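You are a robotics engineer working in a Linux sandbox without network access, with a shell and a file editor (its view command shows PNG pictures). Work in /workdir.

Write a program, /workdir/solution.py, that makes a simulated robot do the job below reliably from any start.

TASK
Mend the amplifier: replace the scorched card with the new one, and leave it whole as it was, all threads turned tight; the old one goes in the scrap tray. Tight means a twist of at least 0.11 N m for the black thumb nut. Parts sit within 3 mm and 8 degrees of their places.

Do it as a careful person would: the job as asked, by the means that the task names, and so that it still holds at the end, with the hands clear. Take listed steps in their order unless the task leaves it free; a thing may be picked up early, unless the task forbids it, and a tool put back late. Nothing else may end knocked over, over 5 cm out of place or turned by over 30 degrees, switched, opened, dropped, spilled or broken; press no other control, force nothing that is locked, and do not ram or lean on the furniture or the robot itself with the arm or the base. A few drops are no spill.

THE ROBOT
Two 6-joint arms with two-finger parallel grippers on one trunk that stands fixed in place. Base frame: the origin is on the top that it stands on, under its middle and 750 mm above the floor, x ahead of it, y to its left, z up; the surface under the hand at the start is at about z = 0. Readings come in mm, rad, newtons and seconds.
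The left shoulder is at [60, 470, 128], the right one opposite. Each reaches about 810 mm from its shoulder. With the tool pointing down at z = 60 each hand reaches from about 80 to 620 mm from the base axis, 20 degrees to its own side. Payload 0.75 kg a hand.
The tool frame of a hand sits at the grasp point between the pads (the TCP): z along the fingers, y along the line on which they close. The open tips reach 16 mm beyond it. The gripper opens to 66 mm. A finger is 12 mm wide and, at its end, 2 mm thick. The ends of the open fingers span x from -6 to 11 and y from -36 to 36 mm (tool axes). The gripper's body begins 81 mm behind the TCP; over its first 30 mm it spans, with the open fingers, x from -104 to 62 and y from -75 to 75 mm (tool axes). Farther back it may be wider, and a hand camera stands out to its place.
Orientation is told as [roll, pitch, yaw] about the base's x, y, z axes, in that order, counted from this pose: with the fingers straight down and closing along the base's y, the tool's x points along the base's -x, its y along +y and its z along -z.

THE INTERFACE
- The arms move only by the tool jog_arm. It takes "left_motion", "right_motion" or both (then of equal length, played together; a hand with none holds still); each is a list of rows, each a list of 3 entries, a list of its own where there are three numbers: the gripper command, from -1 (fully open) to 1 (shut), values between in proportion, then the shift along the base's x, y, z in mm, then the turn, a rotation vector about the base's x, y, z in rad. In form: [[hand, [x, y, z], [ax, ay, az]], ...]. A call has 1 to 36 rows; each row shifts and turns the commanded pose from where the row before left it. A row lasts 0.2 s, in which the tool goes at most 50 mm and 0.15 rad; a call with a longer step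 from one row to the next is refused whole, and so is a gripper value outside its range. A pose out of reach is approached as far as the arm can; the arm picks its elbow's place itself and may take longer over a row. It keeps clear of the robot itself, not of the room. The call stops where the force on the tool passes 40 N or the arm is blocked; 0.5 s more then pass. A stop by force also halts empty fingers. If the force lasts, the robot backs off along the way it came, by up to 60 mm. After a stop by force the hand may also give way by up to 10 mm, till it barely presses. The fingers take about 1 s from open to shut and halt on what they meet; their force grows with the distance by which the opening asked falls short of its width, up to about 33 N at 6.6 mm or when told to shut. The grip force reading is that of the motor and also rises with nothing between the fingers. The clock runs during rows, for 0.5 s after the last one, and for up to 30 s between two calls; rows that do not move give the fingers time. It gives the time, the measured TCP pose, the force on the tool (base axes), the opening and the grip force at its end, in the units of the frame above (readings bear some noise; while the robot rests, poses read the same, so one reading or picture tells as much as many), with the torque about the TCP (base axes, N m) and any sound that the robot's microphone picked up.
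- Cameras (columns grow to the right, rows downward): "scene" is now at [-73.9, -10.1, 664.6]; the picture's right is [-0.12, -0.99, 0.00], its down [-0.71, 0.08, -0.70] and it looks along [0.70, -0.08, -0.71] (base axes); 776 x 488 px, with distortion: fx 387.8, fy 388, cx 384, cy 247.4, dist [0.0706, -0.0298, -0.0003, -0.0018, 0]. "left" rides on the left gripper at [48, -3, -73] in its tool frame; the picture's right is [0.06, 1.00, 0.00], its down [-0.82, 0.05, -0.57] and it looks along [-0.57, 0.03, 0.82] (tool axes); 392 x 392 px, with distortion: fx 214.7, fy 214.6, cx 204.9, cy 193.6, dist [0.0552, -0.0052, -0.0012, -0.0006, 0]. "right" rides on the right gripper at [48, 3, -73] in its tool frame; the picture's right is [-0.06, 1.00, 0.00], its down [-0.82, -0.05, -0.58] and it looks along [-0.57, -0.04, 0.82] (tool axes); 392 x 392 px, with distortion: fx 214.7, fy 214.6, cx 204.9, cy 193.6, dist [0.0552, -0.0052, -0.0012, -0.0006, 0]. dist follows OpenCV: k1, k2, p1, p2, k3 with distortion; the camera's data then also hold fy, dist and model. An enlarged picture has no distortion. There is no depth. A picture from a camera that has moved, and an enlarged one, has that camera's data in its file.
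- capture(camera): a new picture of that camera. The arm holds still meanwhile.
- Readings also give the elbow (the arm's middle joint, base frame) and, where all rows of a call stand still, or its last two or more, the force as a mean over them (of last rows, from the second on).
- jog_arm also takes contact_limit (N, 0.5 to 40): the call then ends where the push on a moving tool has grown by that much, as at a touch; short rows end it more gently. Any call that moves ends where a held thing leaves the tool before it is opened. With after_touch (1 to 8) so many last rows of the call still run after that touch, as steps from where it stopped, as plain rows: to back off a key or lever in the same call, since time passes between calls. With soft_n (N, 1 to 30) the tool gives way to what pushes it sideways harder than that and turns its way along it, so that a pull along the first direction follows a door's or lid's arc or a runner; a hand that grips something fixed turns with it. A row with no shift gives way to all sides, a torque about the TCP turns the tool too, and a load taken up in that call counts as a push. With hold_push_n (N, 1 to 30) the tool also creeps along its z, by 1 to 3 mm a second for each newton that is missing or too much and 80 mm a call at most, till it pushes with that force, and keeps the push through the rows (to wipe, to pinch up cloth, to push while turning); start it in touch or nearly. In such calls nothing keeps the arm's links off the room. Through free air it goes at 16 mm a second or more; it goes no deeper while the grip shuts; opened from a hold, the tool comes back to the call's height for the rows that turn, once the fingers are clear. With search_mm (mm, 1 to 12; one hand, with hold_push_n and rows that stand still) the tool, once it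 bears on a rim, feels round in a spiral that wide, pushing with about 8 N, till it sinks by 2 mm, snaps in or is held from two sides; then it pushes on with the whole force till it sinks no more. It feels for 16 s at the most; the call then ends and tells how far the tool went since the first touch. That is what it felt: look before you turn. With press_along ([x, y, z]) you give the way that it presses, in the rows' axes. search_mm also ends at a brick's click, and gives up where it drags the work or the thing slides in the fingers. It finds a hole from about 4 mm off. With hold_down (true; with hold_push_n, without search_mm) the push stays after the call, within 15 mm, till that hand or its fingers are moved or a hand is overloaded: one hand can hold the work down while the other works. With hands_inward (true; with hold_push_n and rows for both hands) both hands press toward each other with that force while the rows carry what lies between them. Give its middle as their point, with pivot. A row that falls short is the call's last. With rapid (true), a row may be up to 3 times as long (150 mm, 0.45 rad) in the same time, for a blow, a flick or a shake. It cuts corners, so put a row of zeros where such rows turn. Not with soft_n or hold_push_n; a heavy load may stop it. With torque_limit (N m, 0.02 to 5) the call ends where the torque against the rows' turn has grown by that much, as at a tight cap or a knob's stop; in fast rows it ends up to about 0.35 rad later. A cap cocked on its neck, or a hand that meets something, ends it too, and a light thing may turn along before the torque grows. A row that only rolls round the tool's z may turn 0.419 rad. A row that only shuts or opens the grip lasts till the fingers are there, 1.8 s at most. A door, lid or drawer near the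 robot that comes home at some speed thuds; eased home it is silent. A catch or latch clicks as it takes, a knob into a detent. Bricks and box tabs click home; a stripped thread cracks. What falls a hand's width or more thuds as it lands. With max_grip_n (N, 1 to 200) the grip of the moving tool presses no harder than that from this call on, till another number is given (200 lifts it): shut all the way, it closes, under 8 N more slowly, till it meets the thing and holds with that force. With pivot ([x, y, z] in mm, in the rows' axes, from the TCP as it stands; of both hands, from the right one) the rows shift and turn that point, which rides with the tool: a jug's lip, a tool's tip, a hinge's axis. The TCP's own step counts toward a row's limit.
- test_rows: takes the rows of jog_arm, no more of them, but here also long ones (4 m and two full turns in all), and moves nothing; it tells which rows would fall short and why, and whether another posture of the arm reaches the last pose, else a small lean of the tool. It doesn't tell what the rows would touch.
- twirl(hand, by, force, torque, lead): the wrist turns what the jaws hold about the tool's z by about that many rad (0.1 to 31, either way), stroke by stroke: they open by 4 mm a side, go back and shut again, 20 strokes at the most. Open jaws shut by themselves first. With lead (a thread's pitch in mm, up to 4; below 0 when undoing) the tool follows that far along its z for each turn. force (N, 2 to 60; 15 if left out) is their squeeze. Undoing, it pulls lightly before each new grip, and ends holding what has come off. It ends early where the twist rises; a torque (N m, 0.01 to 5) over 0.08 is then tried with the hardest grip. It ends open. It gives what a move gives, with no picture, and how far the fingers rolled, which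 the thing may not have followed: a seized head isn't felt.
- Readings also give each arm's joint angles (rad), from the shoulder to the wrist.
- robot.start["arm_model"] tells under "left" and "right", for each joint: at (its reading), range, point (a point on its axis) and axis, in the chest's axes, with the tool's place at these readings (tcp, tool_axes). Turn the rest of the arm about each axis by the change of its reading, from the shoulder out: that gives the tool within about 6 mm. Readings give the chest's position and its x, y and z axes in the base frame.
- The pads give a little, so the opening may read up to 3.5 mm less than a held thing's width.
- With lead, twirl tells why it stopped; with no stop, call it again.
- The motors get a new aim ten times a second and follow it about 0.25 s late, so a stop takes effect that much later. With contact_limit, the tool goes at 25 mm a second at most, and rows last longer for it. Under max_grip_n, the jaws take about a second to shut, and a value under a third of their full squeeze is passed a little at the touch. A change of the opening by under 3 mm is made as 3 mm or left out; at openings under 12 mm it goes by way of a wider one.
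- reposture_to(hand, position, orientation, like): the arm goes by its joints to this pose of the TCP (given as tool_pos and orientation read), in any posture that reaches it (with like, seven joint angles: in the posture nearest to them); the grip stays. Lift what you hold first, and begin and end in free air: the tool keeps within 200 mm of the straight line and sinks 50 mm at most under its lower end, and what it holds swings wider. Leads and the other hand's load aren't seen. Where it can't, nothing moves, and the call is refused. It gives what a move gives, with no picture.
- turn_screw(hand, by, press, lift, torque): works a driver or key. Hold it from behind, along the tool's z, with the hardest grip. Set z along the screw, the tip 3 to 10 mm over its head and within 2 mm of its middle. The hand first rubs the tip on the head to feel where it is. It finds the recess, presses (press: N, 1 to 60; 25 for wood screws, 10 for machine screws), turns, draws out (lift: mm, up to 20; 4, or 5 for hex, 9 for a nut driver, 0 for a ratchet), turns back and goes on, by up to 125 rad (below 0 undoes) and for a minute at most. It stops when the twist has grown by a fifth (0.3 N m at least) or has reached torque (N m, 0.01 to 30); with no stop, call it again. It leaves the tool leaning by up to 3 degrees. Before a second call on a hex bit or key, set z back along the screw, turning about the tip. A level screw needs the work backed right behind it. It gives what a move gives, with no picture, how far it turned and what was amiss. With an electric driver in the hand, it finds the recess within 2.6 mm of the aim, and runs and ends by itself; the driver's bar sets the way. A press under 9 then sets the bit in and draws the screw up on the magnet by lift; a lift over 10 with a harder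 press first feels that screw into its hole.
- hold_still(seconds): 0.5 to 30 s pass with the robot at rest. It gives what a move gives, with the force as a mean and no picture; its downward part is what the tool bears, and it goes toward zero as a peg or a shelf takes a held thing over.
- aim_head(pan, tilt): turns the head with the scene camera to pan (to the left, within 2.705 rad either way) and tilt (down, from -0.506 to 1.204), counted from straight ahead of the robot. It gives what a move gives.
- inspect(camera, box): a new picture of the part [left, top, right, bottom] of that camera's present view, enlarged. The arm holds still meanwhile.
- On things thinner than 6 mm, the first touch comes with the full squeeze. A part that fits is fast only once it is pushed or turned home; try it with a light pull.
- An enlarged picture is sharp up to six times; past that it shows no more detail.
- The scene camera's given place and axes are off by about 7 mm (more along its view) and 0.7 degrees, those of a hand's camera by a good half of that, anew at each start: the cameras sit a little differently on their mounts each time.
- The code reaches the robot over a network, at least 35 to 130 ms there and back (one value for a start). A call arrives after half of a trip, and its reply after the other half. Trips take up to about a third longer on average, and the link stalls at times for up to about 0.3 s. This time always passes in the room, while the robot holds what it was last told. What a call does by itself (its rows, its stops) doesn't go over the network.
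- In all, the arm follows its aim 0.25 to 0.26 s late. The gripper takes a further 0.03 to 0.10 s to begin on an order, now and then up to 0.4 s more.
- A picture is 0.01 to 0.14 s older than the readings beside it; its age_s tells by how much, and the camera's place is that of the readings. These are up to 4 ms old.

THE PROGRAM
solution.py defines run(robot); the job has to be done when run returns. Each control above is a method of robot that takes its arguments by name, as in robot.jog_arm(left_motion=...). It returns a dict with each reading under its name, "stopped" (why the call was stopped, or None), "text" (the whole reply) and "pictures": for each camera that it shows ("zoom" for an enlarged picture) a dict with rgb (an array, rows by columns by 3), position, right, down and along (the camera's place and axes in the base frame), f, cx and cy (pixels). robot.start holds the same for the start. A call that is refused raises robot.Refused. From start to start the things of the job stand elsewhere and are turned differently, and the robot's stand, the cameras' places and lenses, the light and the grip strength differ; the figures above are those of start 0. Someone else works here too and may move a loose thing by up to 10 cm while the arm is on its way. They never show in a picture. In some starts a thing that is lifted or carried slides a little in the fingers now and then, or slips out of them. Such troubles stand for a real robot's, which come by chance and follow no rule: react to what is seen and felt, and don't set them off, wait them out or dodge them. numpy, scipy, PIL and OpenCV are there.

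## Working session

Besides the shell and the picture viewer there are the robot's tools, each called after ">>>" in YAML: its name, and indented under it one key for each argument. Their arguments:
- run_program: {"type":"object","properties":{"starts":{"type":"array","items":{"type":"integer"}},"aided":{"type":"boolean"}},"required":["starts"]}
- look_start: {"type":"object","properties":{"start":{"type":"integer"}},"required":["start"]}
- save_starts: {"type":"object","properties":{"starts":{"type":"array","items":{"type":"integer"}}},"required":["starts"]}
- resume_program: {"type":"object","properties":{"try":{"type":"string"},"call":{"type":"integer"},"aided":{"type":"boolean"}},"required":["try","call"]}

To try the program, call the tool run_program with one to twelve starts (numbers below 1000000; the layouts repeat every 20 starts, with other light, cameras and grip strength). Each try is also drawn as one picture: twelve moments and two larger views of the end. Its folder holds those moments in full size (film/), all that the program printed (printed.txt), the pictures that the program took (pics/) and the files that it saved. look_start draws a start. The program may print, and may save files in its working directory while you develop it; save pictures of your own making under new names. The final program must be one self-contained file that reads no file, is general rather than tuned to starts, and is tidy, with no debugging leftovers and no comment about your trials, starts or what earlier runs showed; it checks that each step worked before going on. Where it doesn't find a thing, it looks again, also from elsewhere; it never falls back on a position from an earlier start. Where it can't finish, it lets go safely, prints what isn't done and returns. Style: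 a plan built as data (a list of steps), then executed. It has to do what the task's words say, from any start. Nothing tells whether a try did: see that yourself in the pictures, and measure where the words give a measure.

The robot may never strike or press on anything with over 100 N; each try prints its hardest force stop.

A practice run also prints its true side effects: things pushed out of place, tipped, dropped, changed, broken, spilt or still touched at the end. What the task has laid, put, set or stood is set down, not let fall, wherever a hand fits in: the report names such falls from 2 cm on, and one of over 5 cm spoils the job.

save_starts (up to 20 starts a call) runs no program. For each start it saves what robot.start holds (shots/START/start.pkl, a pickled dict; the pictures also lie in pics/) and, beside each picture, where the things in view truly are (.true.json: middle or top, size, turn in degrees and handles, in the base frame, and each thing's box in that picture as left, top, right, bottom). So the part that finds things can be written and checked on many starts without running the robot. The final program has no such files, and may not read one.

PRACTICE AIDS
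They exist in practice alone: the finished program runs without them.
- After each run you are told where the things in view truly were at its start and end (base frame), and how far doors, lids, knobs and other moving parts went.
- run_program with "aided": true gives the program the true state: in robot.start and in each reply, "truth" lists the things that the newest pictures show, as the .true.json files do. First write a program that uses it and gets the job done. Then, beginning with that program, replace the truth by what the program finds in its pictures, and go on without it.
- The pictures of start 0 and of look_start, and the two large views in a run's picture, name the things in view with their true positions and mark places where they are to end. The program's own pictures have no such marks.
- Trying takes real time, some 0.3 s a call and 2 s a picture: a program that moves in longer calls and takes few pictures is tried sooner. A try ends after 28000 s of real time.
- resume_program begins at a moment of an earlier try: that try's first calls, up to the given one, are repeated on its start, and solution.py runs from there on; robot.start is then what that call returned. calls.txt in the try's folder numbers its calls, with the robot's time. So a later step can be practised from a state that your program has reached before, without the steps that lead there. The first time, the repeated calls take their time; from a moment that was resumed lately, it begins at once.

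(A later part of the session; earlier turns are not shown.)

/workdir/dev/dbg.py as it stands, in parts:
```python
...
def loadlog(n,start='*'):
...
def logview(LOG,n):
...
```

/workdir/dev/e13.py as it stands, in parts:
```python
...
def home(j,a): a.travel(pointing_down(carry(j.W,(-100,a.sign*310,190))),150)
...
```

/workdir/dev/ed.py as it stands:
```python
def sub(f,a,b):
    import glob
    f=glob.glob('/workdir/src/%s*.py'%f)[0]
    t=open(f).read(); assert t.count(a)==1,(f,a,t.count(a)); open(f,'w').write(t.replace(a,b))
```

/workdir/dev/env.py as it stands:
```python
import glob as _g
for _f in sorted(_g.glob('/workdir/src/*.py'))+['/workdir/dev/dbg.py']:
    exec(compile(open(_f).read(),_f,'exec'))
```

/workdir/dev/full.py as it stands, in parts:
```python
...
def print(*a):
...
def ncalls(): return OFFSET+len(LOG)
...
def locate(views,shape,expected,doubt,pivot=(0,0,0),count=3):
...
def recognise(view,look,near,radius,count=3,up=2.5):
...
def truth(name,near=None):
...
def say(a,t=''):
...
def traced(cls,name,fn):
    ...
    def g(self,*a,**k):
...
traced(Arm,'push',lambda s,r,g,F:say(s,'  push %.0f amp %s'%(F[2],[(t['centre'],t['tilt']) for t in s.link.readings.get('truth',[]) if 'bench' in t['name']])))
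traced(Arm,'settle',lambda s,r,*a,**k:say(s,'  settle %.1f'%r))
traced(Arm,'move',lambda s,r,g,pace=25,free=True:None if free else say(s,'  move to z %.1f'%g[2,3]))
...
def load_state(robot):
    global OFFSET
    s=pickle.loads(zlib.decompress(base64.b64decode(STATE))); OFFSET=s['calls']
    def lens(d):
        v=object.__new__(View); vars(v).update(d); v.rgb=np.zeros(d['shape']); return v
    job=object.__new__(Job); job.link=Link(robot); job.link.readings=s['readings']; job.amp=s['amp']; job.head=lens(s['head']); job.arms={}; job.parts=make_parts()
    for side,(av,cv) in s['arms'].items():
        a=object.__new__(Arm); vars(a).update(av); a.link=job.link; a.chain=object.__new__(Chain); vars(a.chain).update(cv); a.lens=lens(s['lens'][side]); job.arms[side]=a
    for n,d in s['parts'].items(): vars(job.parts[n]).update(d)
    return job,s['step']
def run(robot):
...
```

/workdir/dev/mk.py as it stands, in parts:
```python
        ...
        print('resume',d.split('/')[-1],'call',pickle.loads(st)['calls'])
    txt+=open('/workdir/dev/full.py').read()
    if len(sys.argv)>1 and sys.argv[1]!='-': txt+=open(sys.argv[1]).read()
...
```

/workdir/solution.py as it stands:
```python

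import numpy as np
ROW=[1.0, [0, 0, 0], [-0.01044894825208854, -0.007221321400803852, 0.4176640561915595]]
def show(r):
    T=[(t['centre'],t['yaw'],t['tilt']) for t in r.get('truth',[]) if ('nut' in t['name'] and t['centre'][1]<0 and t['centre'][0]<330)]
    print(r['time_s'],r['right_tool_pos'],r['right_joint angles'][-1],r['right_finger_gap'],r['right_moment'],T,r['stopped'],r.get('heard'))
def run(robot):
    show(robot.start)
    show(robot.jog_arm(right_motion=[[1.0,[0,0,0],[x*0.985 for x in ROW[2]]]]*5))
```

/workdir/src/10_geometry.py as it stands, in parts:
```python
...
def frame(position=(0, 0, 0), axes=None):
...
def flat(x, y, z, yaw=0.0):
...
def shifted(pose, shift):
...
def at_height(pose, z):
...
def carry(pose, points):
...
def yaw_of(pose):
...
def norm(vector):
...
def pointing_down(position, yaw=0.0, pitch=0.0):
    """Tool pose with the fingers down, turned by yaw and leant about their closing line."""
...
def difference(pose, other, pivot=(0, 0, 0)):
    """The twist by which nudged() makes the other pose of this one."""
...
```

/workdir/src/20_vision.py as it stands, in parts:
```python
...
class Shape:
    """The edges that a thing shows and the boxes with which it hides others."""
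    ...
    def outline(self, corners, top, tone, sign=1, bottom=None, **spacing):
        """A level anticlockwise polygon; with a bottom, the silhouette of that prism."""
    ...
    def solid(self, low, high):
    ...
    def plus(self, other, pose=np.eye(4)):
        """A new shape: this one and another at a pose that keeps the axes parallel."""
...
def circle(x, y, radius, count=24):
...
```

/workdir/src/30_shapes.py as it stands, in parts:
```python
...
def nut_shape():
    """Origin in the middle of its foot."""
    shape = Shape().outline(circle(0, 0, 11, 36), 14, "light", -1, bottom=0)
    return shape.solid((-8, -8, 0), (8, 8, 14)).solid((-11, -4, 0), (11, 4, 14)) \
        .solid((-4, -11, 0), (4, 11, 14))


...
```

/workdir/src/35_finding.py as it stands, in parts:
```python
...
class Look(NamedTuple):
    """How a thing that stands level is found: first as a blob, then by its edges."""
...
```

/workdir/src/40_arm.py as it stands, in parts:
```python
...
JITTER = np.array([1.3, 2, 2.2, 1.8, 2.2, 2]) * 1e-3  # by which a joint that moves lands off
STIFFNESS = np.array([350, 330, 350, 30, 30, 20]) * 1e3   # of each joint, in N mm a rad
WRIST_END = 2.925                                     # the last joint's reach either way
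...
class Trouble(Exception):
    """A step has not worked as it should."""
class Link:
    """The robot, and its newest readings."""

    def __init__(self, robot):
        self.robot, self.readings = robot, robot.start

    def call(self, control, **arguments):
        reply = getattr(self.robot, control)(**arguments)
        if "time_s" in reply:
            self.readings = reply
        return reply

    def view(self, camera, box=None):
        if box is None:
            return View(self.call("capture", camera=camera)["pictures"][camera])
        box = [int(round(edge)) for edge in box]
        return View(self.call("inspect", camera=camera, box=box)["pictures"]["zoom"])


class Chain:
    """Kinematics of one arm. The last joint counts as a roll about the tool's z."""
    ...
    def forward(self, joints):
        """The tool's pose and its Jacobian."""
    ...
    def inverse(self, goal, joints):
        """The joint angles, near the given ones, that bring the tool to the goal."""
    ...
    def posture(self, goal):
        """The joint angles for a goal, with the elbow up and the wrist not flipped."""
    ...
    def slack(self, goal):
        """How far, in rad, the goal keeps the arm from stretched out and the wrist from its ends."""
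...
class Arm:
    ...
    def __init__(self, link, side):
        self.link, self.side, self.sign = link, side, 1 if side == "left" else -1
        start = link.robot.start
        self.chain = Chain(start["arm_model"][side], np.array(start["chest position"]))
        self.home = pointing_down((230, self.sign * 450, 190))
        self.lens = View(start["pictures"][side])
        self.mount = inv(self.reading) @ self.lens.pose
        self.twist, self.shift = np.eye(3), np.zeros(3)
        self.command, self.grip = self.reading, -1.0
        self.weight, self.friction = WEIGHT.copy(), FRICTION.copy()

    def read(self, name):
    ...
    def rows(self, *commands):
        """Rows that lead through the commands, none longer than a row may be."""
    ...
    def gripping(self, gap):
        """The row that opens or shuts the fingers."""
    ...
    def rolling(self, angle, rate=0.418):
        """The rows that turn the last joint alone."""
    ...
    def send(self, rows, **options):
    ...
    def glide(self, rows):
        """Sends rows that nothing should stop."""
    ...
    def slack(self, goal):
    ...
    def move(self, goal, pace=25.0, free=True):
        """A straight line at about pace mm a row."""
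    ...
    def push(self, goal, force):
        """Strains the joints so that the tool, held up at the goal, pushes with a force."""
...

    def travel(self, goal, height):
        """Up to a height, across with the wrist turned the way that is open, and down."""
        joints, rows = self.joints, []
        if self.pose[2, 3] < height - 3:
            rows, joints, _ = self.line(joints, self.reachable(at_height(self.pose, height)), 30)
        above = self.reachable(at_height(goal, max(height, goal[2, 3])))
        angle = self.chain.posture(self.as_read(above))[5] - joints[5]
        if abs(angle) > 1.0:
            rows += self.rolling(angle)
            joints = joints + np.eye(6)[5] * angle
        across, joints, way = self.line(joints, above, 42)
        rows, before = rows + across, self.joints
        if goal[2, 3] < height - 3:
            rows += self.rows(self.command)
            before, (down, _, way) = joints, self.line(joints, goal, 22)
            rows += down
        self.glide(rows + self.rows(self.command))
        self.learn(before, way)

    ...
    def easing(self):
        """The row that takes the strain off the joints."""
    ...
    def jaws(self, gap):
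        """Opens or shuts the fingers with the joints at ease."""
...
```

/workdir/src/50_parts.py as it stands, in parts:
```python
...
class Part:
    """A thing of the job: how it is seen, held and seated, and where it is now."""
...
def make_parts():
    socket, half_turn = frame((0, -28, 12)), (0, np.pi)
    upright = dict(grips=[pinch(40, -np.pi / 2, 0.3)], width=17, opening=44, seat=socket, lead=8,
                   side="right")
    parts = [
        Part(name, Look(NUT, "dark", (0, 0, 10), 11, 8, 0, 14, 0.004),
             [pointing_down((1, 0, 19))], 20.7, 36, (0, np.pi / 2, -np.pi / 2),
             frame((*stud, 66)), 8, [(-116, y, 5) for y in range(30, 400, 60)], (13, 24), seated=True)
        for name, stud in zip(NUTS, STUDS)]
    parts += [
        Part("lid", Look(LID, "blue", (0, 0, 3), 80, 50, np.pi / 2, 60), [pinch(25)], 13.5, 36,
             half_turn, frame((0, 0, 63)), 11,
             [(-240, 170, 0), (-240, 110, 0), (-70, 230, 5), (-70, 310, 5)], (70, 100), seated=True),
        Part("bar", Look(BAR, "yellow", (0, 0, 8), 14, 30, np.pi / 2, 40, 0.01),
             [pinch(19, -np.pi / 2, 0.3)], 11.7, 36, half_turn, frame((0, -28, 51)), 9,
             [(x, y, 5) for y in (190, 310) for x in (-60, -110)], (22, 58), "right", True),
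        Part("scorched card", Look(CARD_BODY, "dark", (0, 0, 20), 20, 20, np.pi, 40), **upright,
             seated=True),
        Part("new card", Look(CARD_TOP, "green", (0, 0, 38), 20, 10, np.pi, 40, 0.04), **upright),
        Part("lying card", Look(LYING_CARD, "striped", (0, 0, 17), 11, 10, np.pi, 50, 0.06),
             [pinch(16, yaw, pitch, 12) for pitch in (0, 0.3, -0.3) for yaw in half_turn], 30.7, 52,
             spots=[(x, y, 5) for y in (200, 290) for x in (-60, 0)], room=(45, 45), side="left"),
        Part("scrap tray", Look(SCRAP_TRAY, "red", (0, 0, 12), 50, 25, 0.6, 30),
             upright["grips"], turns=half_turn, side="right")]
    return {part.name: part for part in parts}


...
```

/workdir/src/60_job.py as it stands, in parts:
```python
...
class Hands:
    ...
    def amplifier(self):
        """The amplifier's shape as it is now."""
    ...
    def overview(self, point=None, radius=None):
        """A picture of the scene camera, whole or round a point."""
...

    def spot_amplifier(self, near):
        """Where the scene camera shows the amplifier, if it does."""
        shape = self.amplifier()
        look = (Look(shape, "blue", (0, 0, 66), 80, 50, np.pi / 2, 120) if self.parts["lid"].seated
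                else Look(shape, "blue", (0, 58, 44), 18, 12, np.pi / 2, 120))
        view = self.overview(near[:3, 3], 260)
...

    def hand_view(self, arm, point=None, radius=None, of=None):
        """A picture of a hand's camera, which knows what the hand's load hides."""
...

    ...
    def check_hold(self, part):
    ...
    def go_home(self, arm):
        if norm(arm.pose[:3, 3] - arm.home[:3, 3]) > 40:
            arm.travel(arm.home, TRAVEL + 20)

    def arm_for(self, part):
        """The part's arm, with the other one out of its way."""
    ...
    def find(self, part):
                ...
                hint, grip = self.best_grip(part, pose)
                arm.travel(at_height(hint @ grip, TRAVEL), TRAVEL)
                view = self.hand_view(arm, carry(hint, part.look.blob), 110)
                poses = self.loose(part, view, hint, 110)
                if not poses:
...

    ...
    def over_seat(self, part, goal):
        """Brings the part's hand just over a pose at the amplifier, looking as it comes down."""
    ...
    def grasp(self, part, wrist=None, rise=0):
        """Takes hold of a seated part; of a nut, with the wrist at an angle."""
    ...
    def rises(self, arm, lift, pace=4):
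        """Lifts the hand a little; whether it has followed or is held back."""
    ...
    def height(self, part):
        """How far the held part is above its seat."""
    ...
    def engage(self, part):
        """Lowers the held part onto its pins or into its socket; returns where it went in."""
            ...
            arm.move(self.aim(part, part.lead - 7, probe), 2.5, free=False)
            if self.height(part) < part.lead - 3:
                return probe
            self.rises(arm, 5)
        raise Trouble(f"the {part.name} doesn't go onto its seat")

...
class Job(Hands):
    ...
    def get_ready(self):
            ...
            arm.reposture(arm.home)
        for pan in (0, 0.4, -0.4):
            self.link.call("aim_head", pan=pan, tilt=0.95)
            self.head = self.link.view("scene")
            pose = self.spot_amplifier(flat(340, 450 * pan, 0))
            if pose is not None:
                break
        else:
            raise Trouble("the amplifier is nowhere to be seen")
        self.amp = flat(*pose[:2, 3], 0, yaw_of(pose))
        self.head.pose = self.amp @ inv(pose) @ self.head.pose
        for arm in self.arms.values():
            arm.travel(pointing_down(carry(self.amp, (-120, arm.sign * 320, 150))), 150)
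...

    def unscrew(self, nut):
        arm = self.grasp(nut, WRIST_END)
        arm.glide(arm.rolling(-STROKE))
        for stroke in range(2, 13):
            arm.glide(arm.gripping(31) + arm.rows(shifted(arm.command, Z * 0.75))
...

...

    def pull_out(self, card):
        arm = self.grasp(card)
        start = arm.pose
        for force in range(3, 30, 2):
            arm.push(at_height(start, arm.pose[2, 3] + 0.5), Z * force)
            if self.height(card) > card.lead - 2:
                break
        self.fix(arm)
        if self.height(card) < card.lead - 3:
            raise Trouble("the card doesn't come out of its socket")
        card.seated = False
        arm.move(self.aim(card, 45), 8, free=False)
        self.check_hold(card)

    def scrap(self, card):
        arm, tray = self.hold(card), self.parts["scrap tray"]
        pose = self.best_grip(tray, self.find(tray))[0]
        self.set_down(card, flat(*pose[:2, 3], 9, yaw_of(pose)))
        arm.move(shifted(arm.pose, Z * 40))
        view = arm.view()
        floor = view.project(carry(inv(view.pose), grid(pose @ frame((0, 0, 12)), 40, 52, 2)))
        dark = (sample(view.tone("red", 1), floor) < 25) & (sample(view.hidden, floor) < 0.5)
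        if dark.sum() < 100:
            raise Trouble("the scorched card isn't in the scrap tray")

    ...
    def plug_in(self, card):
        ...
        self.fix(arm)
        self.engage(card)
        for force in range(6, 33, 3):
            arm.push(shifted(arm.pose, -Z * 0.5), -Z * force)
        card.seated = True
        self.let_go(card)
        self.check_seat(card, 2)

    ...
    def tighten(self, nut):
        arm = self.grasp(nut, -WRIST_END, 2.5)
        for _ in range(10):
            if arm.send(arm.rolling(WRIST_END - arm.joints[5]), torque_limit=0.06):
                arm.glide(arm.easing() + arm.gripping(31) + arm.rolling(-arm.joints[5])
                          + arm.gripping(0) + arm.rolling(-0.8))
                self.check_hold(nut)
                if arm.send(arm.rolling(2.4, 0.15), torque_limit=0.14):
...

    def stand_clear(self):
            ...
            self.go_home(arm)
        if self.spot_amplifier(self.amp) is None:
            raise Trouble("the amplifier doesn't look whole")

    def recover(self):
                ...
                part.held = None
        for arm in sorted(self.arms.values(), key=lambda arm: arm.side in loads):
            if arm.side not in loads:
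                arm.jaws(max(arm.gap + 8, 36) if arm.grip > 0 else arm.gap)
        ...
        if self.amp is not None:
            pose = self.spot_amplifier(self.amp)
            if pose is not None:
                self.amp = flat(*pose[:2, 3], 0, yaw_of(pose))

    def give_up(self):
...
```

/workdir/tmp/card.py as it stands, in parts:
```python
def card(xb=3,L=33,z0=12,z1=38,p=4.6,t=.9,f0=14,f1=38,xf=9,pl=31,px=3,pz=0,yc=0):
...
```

View /workdir/tmp/a.png

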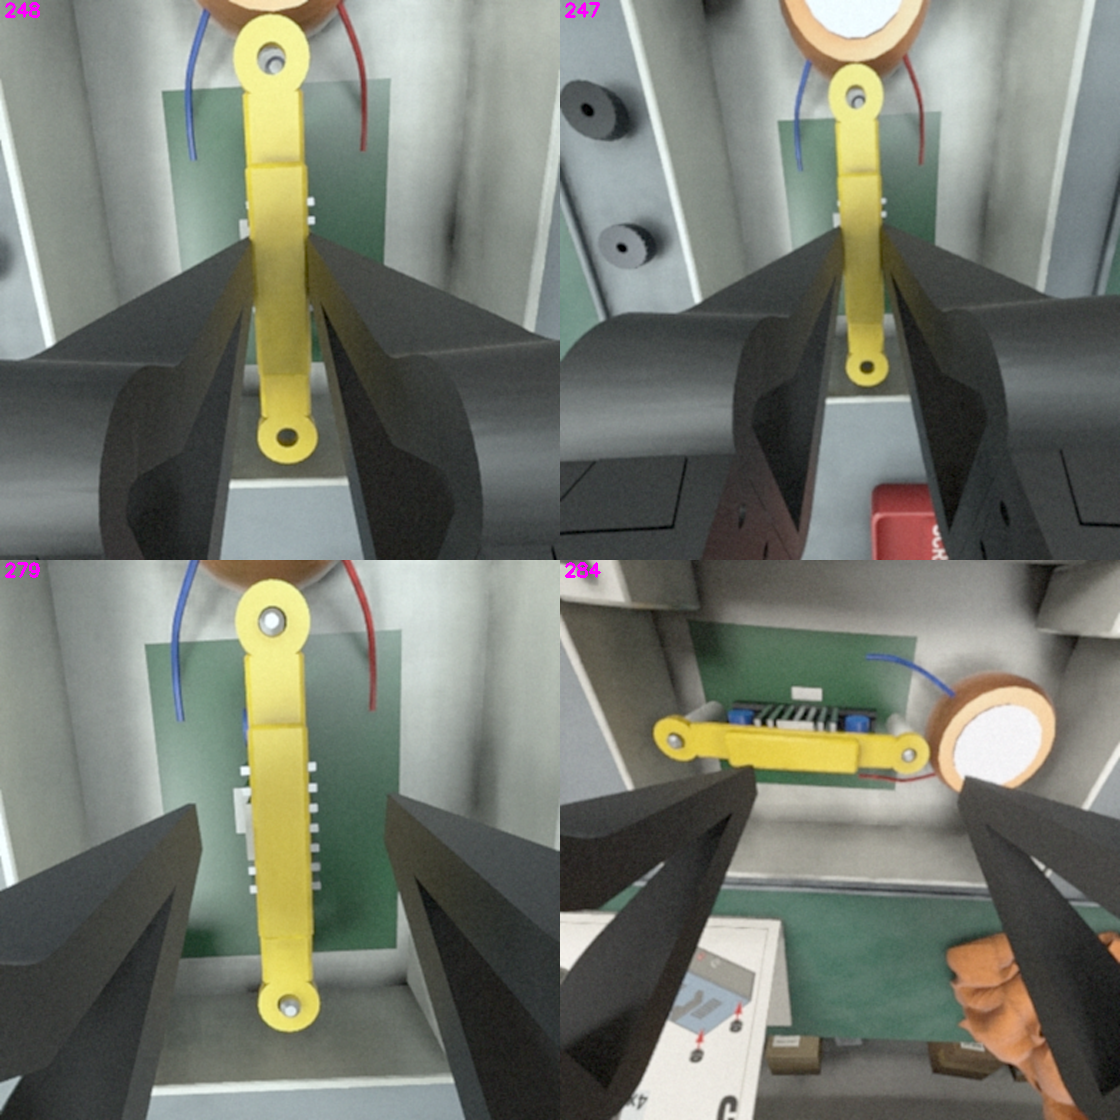

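```bash
cd /workdir && cat > tmp/e.py <<'EOF'
exec(open('/workdir/dev/ed.py').read())
def between(f,a,b,new):
    import glob
    f=glob.glob('/workdir/src/%s*.py'%f)[0]; t=open(f).read(); i=t.index(a); j=t.index(b,i); open(f,'w').write(t[:i]+new+t[j:])
sub('30','''    shape = Shape().outline(circle(0, 0, 11, 36), 14, "light", -1, bottom=0)
    return shape.solid((-8, -8, 0), (8, 8, 14)).solid((-11, -4, 0), (11, 4, 14)) \\
        .solid((-4, -11, 0), (4, 11, 14))
''','''    shape = Shape().outline(circle(0, 0, 11.1, 36), 14, "light", -1, bottom=5)
    shape.outline(circle(0, 0, 2.95, 12), 14, "light", -1)
    for x, y in ((7.5, 7.5), (10, 4), (4, 10)):
        shape.solid((-x, -y, 5), (x, y, 14))
    return shape
''')
sub('40','np.array([350, 330, 350, 30, 30, 20]) * 1e3','np.array([240, 190, 190, 50, 45, 30]) * 1e3')
sub('40','''        self.robot, self.readings = robot, robot.start
''','''        self.robot, self.readings, self.heard = robot, robot.start, ""
''')
sub('40','''            self.readings = reply
''','''            self.readings = reply
            self.heard += str(reply.get("heard") or "")
''')
sub('40','''    """The robot, and its newest readings."""''','''    """The robot, its newest readings and the sounds that it has heard."""''')
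sub('40','''        self.command, self.grip = self.reading, -1.0
''','''        self.command, self.grip, self.busy = self.reading, -1.0, False
''')
sub('40','''    def travel(self, goal, height):''','''    def rub(self, force):
        """Pushes down with a force while the wrist wiggles the tool in a widening spiral."""
        self.push(self.pose, -Z * force)
        joints = self.chain.inverse(self.command, self.joints)
        spiral = [(0.008 + 0.001 * k) * np.array([0, 0, 0, np.cos(k), np.sin(k), np.sin(1.6 * k)])
                  for k in range(19)]
        self.glide(self.rows(*[self.chain.forward(joints + wiggle)[0] for wiggle in spiral],
                             self.command))

    def travel(self, goal, height):''')
sub('50','''        Part("scrap tray",''','''        Part("transformer", None, [pointing_down((0, 0, 0), np.pi / 2, 0.6) @ frame((2.6, 0, -16))],
             seat=frame((0, 51, 43.7)), side="left"),
        Part("scrap tray",''')
between('60','    def spot_amplifier(','    def hand_view(','''    def relocate(self):
        """Looks with the scene camera where the amplifier is now; returns whether it is seen."""
        view = self.overview(self.amp[:3, 3], 230)
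        fit = locate([view], self.amplifier(), inv(view.pose) @ self.amp,
                     (50, 50, 2, 0.01, 0.01, 0.2), (0, 0, 60))
        if fit.share > 0.5:
            pose = view.pose @ fit.pose
            self.amp = flat(*pose[:2, 3], 0, yaw_of(pose))
        return fit.share > 0.5

''')
sub('60','''        for pan in (0, 0.4, -0.4):
            self.link.call("aim_head", pan=pan, tilt=0.95)
            self.head = self.link.view("scene")
            pose = self.spot_amplifier(flat(340, 450 * pan, 0))
            if pose is not None:
                break
        else:
            raise Trouble("the amplifier is nowhere to be seen")
        self.amp = flat(*pose[:2, 3], 0, yaw_of(pose))
        self.head.pose = self.amp @ inv(pose) @ self.head.pose
''','''        look = Look(self.amplifier(), "blue", (0, 0, 66), 80, 50, np.pi / 2, 120)
        for pan in (0, 0.4, -0.4):
            self.link.call("aim_head", pan=pan, tilt=0.95)
            self.head, ahead = self.link.view("scene"), flat(340, 450 * pan, 0)
            poses = recognise(self.overview(ahead[:3, 3], 260), look, ahead, 220, up=8)
            if poses:
                break
        else:
            raise Trouble("the amplifier is nowhere to be seen")
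        self.amp = flat(*poses[0][:2, 3], 0, yaw_of(poses[0]))
        self.head.pose = self.amp @ inv(poses[0]) @ self.head.pose
''')
sub('60','''        if self.spot_amplifier(self.amp) is None:
''','''        if not self.relocate():
''')
sub('60','''            pose = self.spot_amplifier(self.amp)
            if pose is not None:
                self.amp = flat(*pose[:2, 3], 0, yaw_of(pose))
''','''            self.relocate()
''')
sub('60','''        if norm(arm.pose[:3, 3] - arm.home[:3, 3]) > 40:''','''        if not arm.busy and norm(arm.pose[:3, 3] - arm.home[:3, 3]) > 40:''')
sub('60','''                arm.travel(at_height(hint @ grip, TRAVEL), TRAVEL)
                view = self.hand_view(arm, carry(hint, part.look.blob), 110)
''','''                arm.travel(at_height(hint @ grip, TRAVEL + part.look.size - 10), TRAVEL)
                view = self.hand_view(arm, carry(hint, part.look.blob), 100 + part.look.size)
''')
sub('60','''            if self.height(part) < part.lead - 3:
                return probe
            self.rises(arm, 5)
''','''            if self.height(part) > part.lead - 4:
                arm.rub(6)
            if self.height(part) < part.lead - 4:
                return probe
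            self.rises(arm, 5)
''')
sub('60','''        arm.glide(arm.rolling(-STROKE))
''','''        arm.glide(arm.rolling(-1, 0.12) + arm.rolling(1 - STROKE))
''')
between('60','    def pull_out(','    def scrap(','''    def pull_out(self, card):
        """The left hand holds the amplifier down by its transformer while the right one pulls."""
        rest = self.parts["transformer"]
        goal = self.amp @ rest.seat @ rest.grips[0]
        self.arm_for(rest).jaws(0)
        helper = self.over_seat(rest, shifted(goal, Z * 12))
        helper.move(shifted(goal, -Z * 4), 4, free=False)
        helper.push(helper.pose, -Z * 22)
        helper.busy = True
        arm = self.grasp(card)
        start = arm.pose
        for force in range(3, 31, 2):
            arm.push(at_height(start, arm.pose[2, 3] + 0.5), Z * force)
            if self.height(card) > card.lead:
                break
        self.check_hold(card)
        self.fix(arm)
        if self.height(card) < card.lead - 3:
            raise Trouble("the card doesn't come out of its socket")
        card.seated = helper.busy = False
        arm.move(self.aim(card, max(45, self.height(card))), 8, free=False)
        helper.move(shifted(helper.pose, (0, 10, 30)), 8, free=False)

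''')
sub('60','''        self.engage(card)
        for force in range(6, 33, 3):
            arm.push(shifted(arm.pose, -Z * 0.5), -Z * force)
        card.seated = True
''','''        self.link.heard = ""
        self.engage(card)
        for force in range(5, 31, 2):
            arm.push(shifted(arm.pose, -Z * 0.5), -Z * force)
            if "snap" in self.link.heard:
                break
        else:
            if self.rises(arm, 5):
                raise Trouble("the card doesn't snap home")
        card.seated = True
''')
sub('60','''        for _ in range(10):
            if arm.send(arm.rolling(WRIST_END - arm.joints[5]), torque_limit=0.06):
                arm.glide(arm.easing() + arm.gripping(31) + arm.rolling(-arm.joints[5])
                          + arm.gripping(0) + arm.rolling(-0.8))
''','''        for stroke in range(10):
            rate = 0.418 if stroke < 5 else 0.17
            if arm.send(arm.rolling(WRIST_END - arm.joints[5], rate), torque_limit=0.06):
                arm.glide(arm.easing() + arm.gripping(31) + arm.rolling(-arm.joints[5])
                          + arm.gripping(0) + arm.rolling(-0.8, 0.12))
''')
sub('60','''        for arm in sorted(self.arms.values(), key=lambda arm: arm.side in loads):
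            if arm.side not in loads:''','''        for arm in sorted(self.arms.values(), key=lambda arm: (arm.side in loads, arm.busy)):
            arm.busy = False
            if arm.side not in loads:''')
EOF
python3 tmp/e.py && python3 - <<'EOF'
t=open('/workdir/dev/full.py').read()
t=t.replace("traced(Arm,'settle'","traced(Arm,'rub',lambda s,r,*a:say(s,'  rub'))\ntraced(Arm,'settle'")
t=t.replace("for n,d in s['parts'].items(): vars(job.parts[n]).update(d)","for n,d in s['parts'].items(): vars(job.parts[n]).update(d)\n    for a in job.arms.values(): a.busy=False")
t+='''
_send=Arm.send
def _send2(self,rows,**o):
    r=_send(self,rows,**o)
    if o: print(ncalls(),'  roll',len(rows),o,'q6 %.2f'%self.joints[5],'M',self.read('moment')[2],'stop' if r else '',truth('nut',self.pose[:3,3]))
    return r
Arm.send=_send2
'''
open('/workdir/dev/full.py','w').write(t)
EOF
cat > tmp/v.py <<'EOF'
exec(open('/workdir/dev/env.py').read())
import time
st,LOG=loadlog(19,1)
S=pickle.load(open('/workdir/runs/019_start1/states.pkl','rb')); amp=pickle.loads(S[17])['amp']
sh=CASE.plus(BAR,frame((0,-28,51))).plus(CARD_TOP,frame((0,-28,12)))
r=[x for x in LOG if x[0]==326][0][3]; v=logview(LOG,326); v.pose=r['eye']
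for d in ((0,0,0,0),(60,-70,0,.3),(-40,80,0,-.2)):
    t=time.time(); f=locate([v],sh,inv(v.pose)@amp@flat(*d),(50,50,2,.01,.01,.2),(0,0,60)); print(f.matched,f.share,difference(inv(v.pose)@amp,f.pose),time.time()-t)
# reach of the hold-down
P=make_parts()['transformer']
for y0 in (-30,20,70):
    ch=Chain(st['arm_model']['left'],np.array(st['chest position'])); g=flat(340,y0,0)@P.seat@P.grips[0]; print(y0,ch.slack(g),ch.slack(at_height(g,130)),ch.posture(g),g[:3,3])
# nut sightings
for s in (1,0,9,16,5,15):
    st,LOG=loadlog(19,s); o=[]
    for n,c,kw,r,rd in LOG:
        if 'nut' in str(r.get('who','')):
            f=locate([logview(LOG,n)],NUT,r['expected'],r['doubt'],r['pivot']); o.append('%d/%.2f'%(f.matched,f.share))
    print(s,o)
EOF
python3 tmp/v.py; python3 dev/mk.py
```

```text
532.4972929028949 0.7542454573695394 [ 1.17  3.21  0.37 -0.   -0.01  0.  ] 0.24243569374084473
532.401658106987 0.7541099973186786 [ 1.19  3.24  0.34 -0.   -0.01  0.  ] 0.16878986358642578
532.3279980616928 0.754005662976902 [ 1.16  3.19  0.38 -0.   -0.01  0.  ] 0.18255901336669922
-30 (np.float64(1.1500008607462957), np.float64(0.9391950164672835)) (np.float64(1.0470419330226626), np.float64(0.771087435413639)) [ 0.87  0.42  1.7   0.65  0.65 -1.99] [340.    27.89  58.37]
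20 (np.float64(1.3159558846510009), np.float64(1.0959314903266069)) (np.float64(1.213591868934303), np.float64(0.8991379653603331)) [ 0.78  0.31  1.87  0.73  0.64 -1.83] [340.    77.89  58.37]
70 (np.float64(1.4382946136206374), np.float64(1.2478509930826964)) (np.float64(1.2647207891116603), np.float64(1.0290974282786334)) [ 0.69  0.23  2.01  0.79  0.66 -1.68] [340.   127.89  58.37]
1 ['36/0.77', '36/0.75', '37/0.78', '36/0.77']
0 ['38/0.80', '38/0.79', '36/0.76', '36/0.76']
9 ['35/0.73', '34/0.73', '34/0.71', '35/0.75', '35/0.75', '33/0.69']
16 ['37/0.78', '37/0.78', '35/0.74', '34/0.71', '36/0.76', '33/0.71', '35/0.73', '34/0.72']
5 ['37/0.77', '37/0.77', '36/0.75', '34/0.72', '34/0.72', '35/0.75']
15 ['37/0.78', '36/0.76']
```

>>> run_program:
  starts: [5,0,9,2,15,16,3,12]
  aided: true

```text
start 5: the program ran to its end; ended at 1103 s after 569 calls; force stops 0; side effects: none; picture: runs/023_start5/film.png
truly, at the start (base frame, mm): amplifier lid middle [340.0, 20.0, 76.0], turned -90.0 degrees; new card middle [315.0, 237.0, 14.0], turned -171.0 degrees; black thumb nut middle [289.0, 101.0, 73.0], turned -90.0 degrees; black thumb nut middle [391.0, 101.0, 73.0], turned -90.0 degrees; black thumb nut middle [289.0, -61.0, 73.0], turned -90.0 degrees; black thumb nut middle [391.0, -61.0, 73.0], turned -90.0 degrees; scrap top [390.0, -250.0, 9.0], turned -90.0 degrees; bench amplifier middle [335.0, 20.0, 40.0], turned -90.0 degrees; scrap tray middle [390.0, -250.0, 16.0], turned -90.0 degrees; repair tray middle [330.0, 20.0, 7.0], turned -90.0 degrees; amplifier leaflet middle [597.0, -117.0, 133.0], turned -86.0 degrees; team t-shirt middle [602.0, 262.0, 44.0], its own corners (two of the hem, then the upper outer ends) [[509.0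, 255.0, 3.0], [612.0, 281.0, 2.0], [521.0, 138.0, 12.0], [534.0, 322.0, 1.0]], the middle of its top edge [711.0, 231.0, 4.0], 12% lying open
truly, at the end (base frame, mm): amplifier lid middle [334.0, 19.0, 76.0], turned -91.0 degrees; black thumb nut middle [284.0, 101.0, 73.0], turned 6.0 degrees; black thumb nut middle [386.0, 100.0, 73.0], turned 52.0 degrees; black thumb nut middle [283.0, -61.0, 73.0], turned 79.0 degrees; black thumb nut middle [385.0, -62.0, 73.0], turned 39.0 degrees; scorched card middle [392.0, -248.0, 28.0], turned -91.0 degrees; scrap top [390.0, -250.0, 9.0], turned -90.0 degrees; scrap tray middle [390.0, -250.0, 16.0], turned -90.0 degrees; team t-shirt middle [602.0, 262.0, 44.0], its own corners (two of the hem, then the upper outer ends) [[509.0, 255.0, 3.0], [612.0, 281.0, 2.0], [521.0, 138.0, 12.0], [534.0, 322.0, 1.0]], the middle of its top edge [711.0, 231.0, 4.0], 12% lying open

start 0: the program ran to its end; ended at 584 s after 279 calls; force stops 1, the hardest at 51 N; side effects: none; picture: runs/023_start0/film.png
truly, at the start (base frame, mm): amplifier lid middle [340.0, 20.0, 76.0], turned -90.0 degrees; new card middle [509.0, 78.0, 9.0], turned 171.0 degrees; black thumb nut middle [289.0, 101.0, 73.0], turned -90.0 degrees; black thumb nut middle [391.0, 101.0, 73.0], turned -90.0 degrees; black thumb nut middle [289.0, -61.0, 73.0], turned -90.0 degrees; black thumb nut middle [391.0, -61.0, 73.0], turned -90.0 degrees; scrap top [390.0, -250.0, 9.0], turned -90.0 degrees; bench amplifier middle [335.0, 20.0, 40.0], turned -90.0 degrees; repair tray middle [330.0, 20.0, 7.0], turned -90.0 degrees; scrap tray middle [390.0, -250.0, 16.0], turned -90.0 degrees; amplifier leaflet middle [596.0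, -189.0, 133.0], turned -93.0 degrees; team t-shirt middle [602.0, 262.0, 44.0], its own corners (two of the hem, then the upper outer ends) [[509.0, 255.0, 3.0], [612.0, 281.0, 2.0], [521.0, 138.0, 12.0], [534.0, 322.0, 1.0]], the middle of its top edge [711.0, 231.0, 4.0], 12% lying open
truly, at the end (base frame, mm): yellow retainer bar middle [269.0, -166.0, 11.0], turned -88.0 degrees; amplifier lid middle [96.0, 188.0, 13.0], turned -90.0 degrees; new card middle [514.0, 100.0, 19.0], turned 169.0 degrees; black thumb nut middle [205.0, 49.0, 12.0], turned -38.0 degrees; black thumb nut middle [204.0, 110.0, 12.0], turned -34.0 degrees; black thumb nut middle [207.0, -5.0, 12.0], turned -136.0 degrees; black thumb nut middle [212.0, -68.0, 12.0], turned -129.0 degrees; scorched card middle [409.0, -234.0, 18.0], turned -86.0 degrees; scrap top [384.0, -242.0, 9.0], turned -88.0 degrees; scrap tray middle [384.0, -242.0, 16.0], turned -88.0 degrees
GAVE UP at plug in the new card

start 9: the program ran to its end; ended at 699 s after 401 calls; force stops 0; side effects: none; picture: runs/023_start9/film.png
truly, at the start (base frame, mm): amplifier lid middle [340.0, -30.0, 76.0], turned -90.0 degrees; new card middle [342.0, 197.0, 14.0], turned -153.0 degrees; black thumb nut middle [289.0, 51.0, 73.0], turned -90.0 degrees; black thumb nut middle [391.0, 51.0, 73.0], turned -90.0 degrees; black thumb nut middle [289.0, -111.0, 73.0], turned -90.0 degrees; black thumb nut middle [391.0, -111.0, 73.0], turned -90.0 degrees; scrap top [390.0, -300.0, 9.0], turned -90.0 degrees; bench amplifier middle [334.0, -30.0, 40.0], turned -90.0 degrees; scrap tray middle [390.0, -300.0, 16.0], turned -90.0 degrees; repair tray middle [330.0, -30.0, 7.0],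 turned -90.0 degrees; amplifier leaflet middle [616.0, -171.0, 133.0], turned -90.0 degrees; team t-shirt middle [602.0, 212.0, 44.0], its own corners (two of the hem, then the upper outer ends) [[509.0, 205.0, 3.0], [612.0, 231.0, 2.0], [521.0, 88.0, 12.0], [534.0, 272.0, 1.0]], the middle of its top edge [711.0, 181.0, 4.0], 12% lying open
truly, at the end (base frame, mm): yellow retainer bar middle [340.0, -57.0, 57.0], turned -90.0 degrees; amplifier lid middle [5.0, -186.0, 13.0], turned -93.0 degrees; new card middle [339.0, -57.0, 31.0], turned -90.0 degrees; black thumb nut middle [223.0, 1.0, 12.0], turned -42.0 degrees; black thumb nut middle [223.0, 60.0, 12.0], turned -43.0 degrees; black thumb nut middle [221.0, -60.0, 12.0], turned -129.0 degrees; black thumb nut middle [225.0, -117.0, 12.0], turned -132.0 degrees; scorched card middle [389.0, -292.0, 28.0], turned -89.0 degrees; scrap top [390.0, -300.0, 9.0], turned -90.0 degrees; scrap tray middle [390.0, -300.0, 16.0], turned -90.0 degrees
GAVE UP at put the lid on

start 2: the program ran to its end; ended at 846 s after 455 calls; force stops 0; side effects: none; picture: runs/023_start2/film.png
truly, at the start (base frame, mm): amplifier lid middle [340.0, 70.0, 76.0], turned -90.0 degrees; new card middle [274.0, 253.0, 14.0], turned 77.0 degrees; black thumb nut middle [289.0, 151.0, 73.0], turned -90.0 degrees; black thumb nut middle [391.0, 151.0, 73.0], turned -90.0 degrees; black thumb nut middle [289.0, -11.0, 73.0], turned -90.0 degrees; black thumb nut middle [391.0, -11.0, 73.0], turned -90.0 degrees; scrap top [390.0, -200.0, 9.0], turned -90.0 degrees; bench amplifier middle [335.0, 70.0, 40.0], turned -90.0 degrees; repair tray middle [330.0, 70.0, 7.0], turned -90.0 degrees;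 scrap tray middle [390.0, -200.0, 16.0], turned -90.0 degrees; amplifier leaflet middle [605.0, -115.0, 133.0], turned -88.0 degrees; team t-shirt middle [602.0, 313.0, 44.0], its own corners (two of the hem, then the upper outer ends) [[509.0, 305.0, 3.0], [612.0, 331.0, 2.0], [521.0, 189.0, 12.0], [534.0, 372.0, 1.0]], the middle of its top edge [711.0, 281.0, 4.0], 12% lying open
truly, at the end (base frame, mm): amplifier lid middle [339.0, 70.0, 76.0], turned -91.0 degrees; black thumb nut middle [288.0, 152.0, 73.0], turned -143.0 degrees; black thumb nut middle [225.0, 160.0, 12.0], turned -34.0 degrees; black thumb nut middle [222.0, 40.0, 12.0], turned -156.0 degrees; black thumb nut middle [224.0, -17.0, 12.0], turned -169.0 degrees; scorched card middle [391.0, -194.0, 28.0], turned -90.0 degrees; scrap top [390.0, -200.0, 9.0], turned -90.0 degrees; scrap tray middle [390.0, -200.0, 16.0], turned -90.0 degrees; bench amplifier middle [333.0, 71.0, 40.0], turned -90.0 degrees; team t-shirt middle [602.0, 313.0, 44.0], its own corners (two of the hem, then the upper outer ends) [[509.0, 305.0, 3.0], [612.0, 331.0, 2.0], [521.0, 189.0, 12.0], [534.0, 372.0, 1.0]], the middle of its top edge [711.0, 281.0, 4.0], 12% lying open; repair tray middle [330.0, 70.0, 7.0], turned -90.0 degrees
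GAVE UP at tighten the front left nut

start 15: the program ran to its end; ended at 575 s after 264 calls; force stops 0; side effects: none; picture: runs/023_start15/film.png
truly, at the start (base frame, mm): amplifier lid middle [340.0, 20.0, 76.0], turned -90.0 degrees; new card middle [436.0, 83.0, 14.0], turned 107.0 degrees; black thumb nut middle [289.0, 101.0, 73.0], turned -90.0 degrees; black thumb nut middle [391.0, 101.0, 73.0], turned -90.0 degrees; black thumb nut middle [289.0, -61.0, 73.0], turned -90.0 degrees; black thumb nut middle [391.0, -61.0, 73.0], turned -90.0 degrees; scrap top [390.0, -250.0, 9.0], turned -90.0 degrees; bench amplifier middle [335.0, 20.0, 40.0], turned -90.0 degrees; repair tray middle [330.0, 20.0, 7.0], turned -90.0 degrees; scrap tray middle [390.0, -250.0, 16.0], turned -90.0 degrees; amplifier leaflet middle [602.0, -135.0, 133.0], turned -92.0 degrees; team t-shirt middle [602.0, 262.0, 44.0], its own corners (two of the hem, then the upper outer ends) [[509.0, 255.0, 3.0], [612.0, 281.0, 2.0], [521.0, 138.0, 12.0], [534.0, 322.0, 1.0]], the middle of its top edge [711.0, 231.0, 4.0], 12% lying open
truly, at the end (base frame, mm): yellow retainer bar middle [278.0, -167.0, 11.0], turned -91.0 degrees; amplifier lid middle [100.0, 191.0, 13.0], turned -91.0 degrees; new card middle [271.0, 332.0, 14.0], turned 89.0 degrees; black thumb nut middle [224.0, 50.0, 12.0], turned -25.0 degrees; black thumb nut middle [224.0, 109.0, 12.0], turned -35.0 degrees; black thumb nut middle [225.0, -11.0, 12.0], turned -141.0 degrees; black thumb nut middle [225.0, -69.0, 12.0], turned -131.0 degrees; scorched card middle [392.0, -252.0, 28.0], turned -91.0 degrees; scrap top [390.0, -250.0, 9.0], turned -90.0 degrees; scrap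 tray middle [390.0, -250.0, 16.0], turned -90.0 degrees; team t-shirt middle [602.0, 262.0, 44.0], its own corners (two of the hem, then the upper outer ends) [[509.0, 255.0, 3.0], [612.0, 281.0, 2.0], [521.0, 138.0, 12.0], [534.0, 322.0, 1.0]], the middle of its top edge [711.0, 231.0, 4.0], 12% lying open
GAVE UP at plug in the new card

start 16: the program ran to its end; ended at 739 s after 437 calls; force stops 0; side effects: none; picture: runs/023_start16/film.png
truly, at the start (base frame, mm): amplifier lid middle [340.0, 20.0, 76.0], turned -90.0 degrees; new card middle [376.0, 220.0, 15.0], turned -79.0 degrees; black thumb nut middle [289.0, 101.0, 73.0], turned -90.0 degrees; black thumb nut middle [391.0, 101.0, 73.0], turned -90.0 degrees; black thumb nut middle [289.0, -61.0, 73.0], turned -90.0 degrees; black thumb nut middle [391.0, -61.0, 73.0], turned -90.0 degrees; scrap top [390.0, -250.0, 9.0], turned -90.0 degrees; bench amplifier middle [335.0, 20.0, 40.0], turned -90.0 degrees; repair tray middle [330.0, 20.0, 7.0], turned -90.0 degrees; scrap tray middle [390.0, -250.0, 16.0], turned -90.0 degrees; amplifier leaflet middle [589.0, -139.0, 133.0], turned -92.0 degrees; team t-shirt middle [602.0, 262.0, 44.0], its own corners (two of the hem, then the upper outer ends) [[509.0, 255.0, 3.0], [612.0, 281.0, 2.0], [521.0, 138.0, 12.0], [534.0, 322.0, 1.0]], the middle of its top edge [711.0, 231.0, 4.0], 12% lying open
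truly, at the end (base frame, mm): yellow retainer bar middle [339.0, -8.0, 57.0], turned -91.0 degrees; amplifier lid middle [100.0, 189.0, 13.0], turned -92.0 degrees; new card middle [339.0, -9.0, 31.0], turned -91.0 degrees; black thumb nut middle [223.0, 49.0, 12.0], turned -19.0 degrees; black thumb nut middle [223.0, 109.0, 12.0], turned -41.0 degrees; black thumb nut middle [227.0, -12.0, 12.0], turned -157.0 degrees; black thumb nut middle [227.0, -73.0, 12.0], turned -163.0 degrees; scorched card middle [393.0, -251.0, 28.0], turned -90.0 degrees; scrap top [390.0, -250.0, 9.0], turned -90.0 degrees; scrap tray middle [390.0, -250.0, 16.0], turned -90.0 degrees
GAVE UP at put the lid on

start 3: the program ran to its end; ended at 1069 s after 527 calls; force stops 0; side effects: none; picture: runs/023_start3/film.png
truly, at the start (base frame, mm): amplifier lid middle [340.0, 20.0, 76.0], turned -90.0 degrees; new card middle [430.0, 255.0, 14.0], turned 4.0 degrees; black thumb nut middle [289.0, 101.0, 73.0], turned -90.0 degrees; black thumb nut middle [391.0, 101.0, 73.0], turned -90.0 degrees; black thumb nut middle [289.0, -61.0, 73.0], turned -90.0 degrees; black thumb nut middle [391.0, -61.0, 73.0], turned -90.0 degrees; scrap top [390.0, -250.0, 9.0], turned -90.0 degrees; bench amplifier middle [335.0, 20.0, 40.0], turned -90.0 degrees; repair tray middle [330.0, 20.0, 7.0], turned -90.0 degrees; scrap tray middle [390.0, -250.0, 16.0], turned -90.0 degrees; amplifier leaflet middle [605.0, -137.0, 133.0], turned -86.0 degrees; team t-shirt middle [602.0, 262.0, 44.0], its own corners (two of the hem, then the upper outer ends) [[509.0, 255.0, 3.0], [612.0, 281.0, 2.0], [521.0, 138.0, 12.0], [534.0, 322.0, 1.0]], the middle of its top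 edge [711.0, 231.0, 4.0], 12% lying open
truly, at the end (base frame, mm): amplifier lid middle [337.0, 18.0, 76.0], turned -90.0 degrees; black thumb nut middle [286.0, 99.0, 73.0], turned 45.0 degrees; black thumb nut middle [388.0, 98.0, 73.0], turned 57.0 degrees; black thumb nut middle [285.0, -63.0, 73.0], turned -142.0 degrees; black thumb nut middle [387.0, -64.0, 73.0], turned 43.0 degrees; scorched card middle [390.0, -248.0, 28.0], turned -89.0 degrees; scrap top [390.0, -250.0, 9.0], turned -90.0 degrees; scrap tray middle [390.0, -250.0, 16.0], turned -90.0 degrees

start 12: the program ran to its end; ended at 822 s after 455 calls; force stops 0; side effects: none; picture: runs/023_start12/film.png
truly, at the start (base frame, mm): amplifier lid middle [340.0, 20.0, 76.0], turned -90.0 degrees; new card middle [398.0, 153.0, 14.0], turned 157.0 degrees; black thumb nut middle [289.0, 101.0, 73.0], turned -90.0 degrees; black thumb nut middle [391.0, 101.0, 73.0], turned -90.0 degrees; black thumb nut middle [289.0, -61.0, 73.0], turned -90.0 degrees; black thumb nut middle [391.0, -61.0, 73.0], turned -90.0 degrees; scrap top [390.0, -250.0, 9.0], turned -90.0 degrees; bench amplifier middle [335.0, 20.0, 40.0], turned -90.0 degrees; repair tray middle [330.0, 20.0, 7.0], turned -90.0 degrees; scrap tray middle [390.0, -250.0, 16.0], turned -90.0 degrees; amplifier leaflet middle [590.0, -245.0, 133.0], turned -88.0 degrees; team t-shirt middle [602.0, 262.0, 44.0], its own corners (two of the hem, then the upper outer ends) [[509.0, 255.0, 3.0], [612.0, 281.0, 2.0], [521.0, 138.0, 12.0], [534.0, 322.0, 1.0]], the middle of its top edge [711.0, 231.0, 4.0], 12% lying open
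truly, at the end (base frame, mm): amplifier lid middle [339.0, 19.0, 76.0], turned -90.0 degrees; black thumb nut middle [288.0, 101.0, 73.0], turned 66.0 degrees; black thumb nut middle [225.0, 110.0, 12.0], turned -39.0 degrees; black thumb nut middle [224.0, -9.0, 12.0], turned -149.0 degrees; black thumb nut middle [223.0, -73.0, 12.0], turned -136.0 degrees; scorched card middle [391.0, -250.0, 28.0], turned -91.0 degrees; scrap top [390.0, -250.0, 9.0], turned -90.0 degrees; scrap tray middle [390.0, -250.0, 16.0], turned -90.0 degrees; amplifier leaflet middle [590.0, -245.0, 133.0], turned -88.0 degrees; team t-shirt middle [602.0, 262.0, 44.0], its own corners (two of the hem, then the upper outer ends) [[509.0, 255.0, 3.0], [612.0, 281.0, 2.0], [521.0, 138.0, 12.0], [534.0, 322.0, 1.0]], the middle of its top edge [711.0, 231.0, 4.0], 12% lying open
GAVE UP at tighten the front left nut
```

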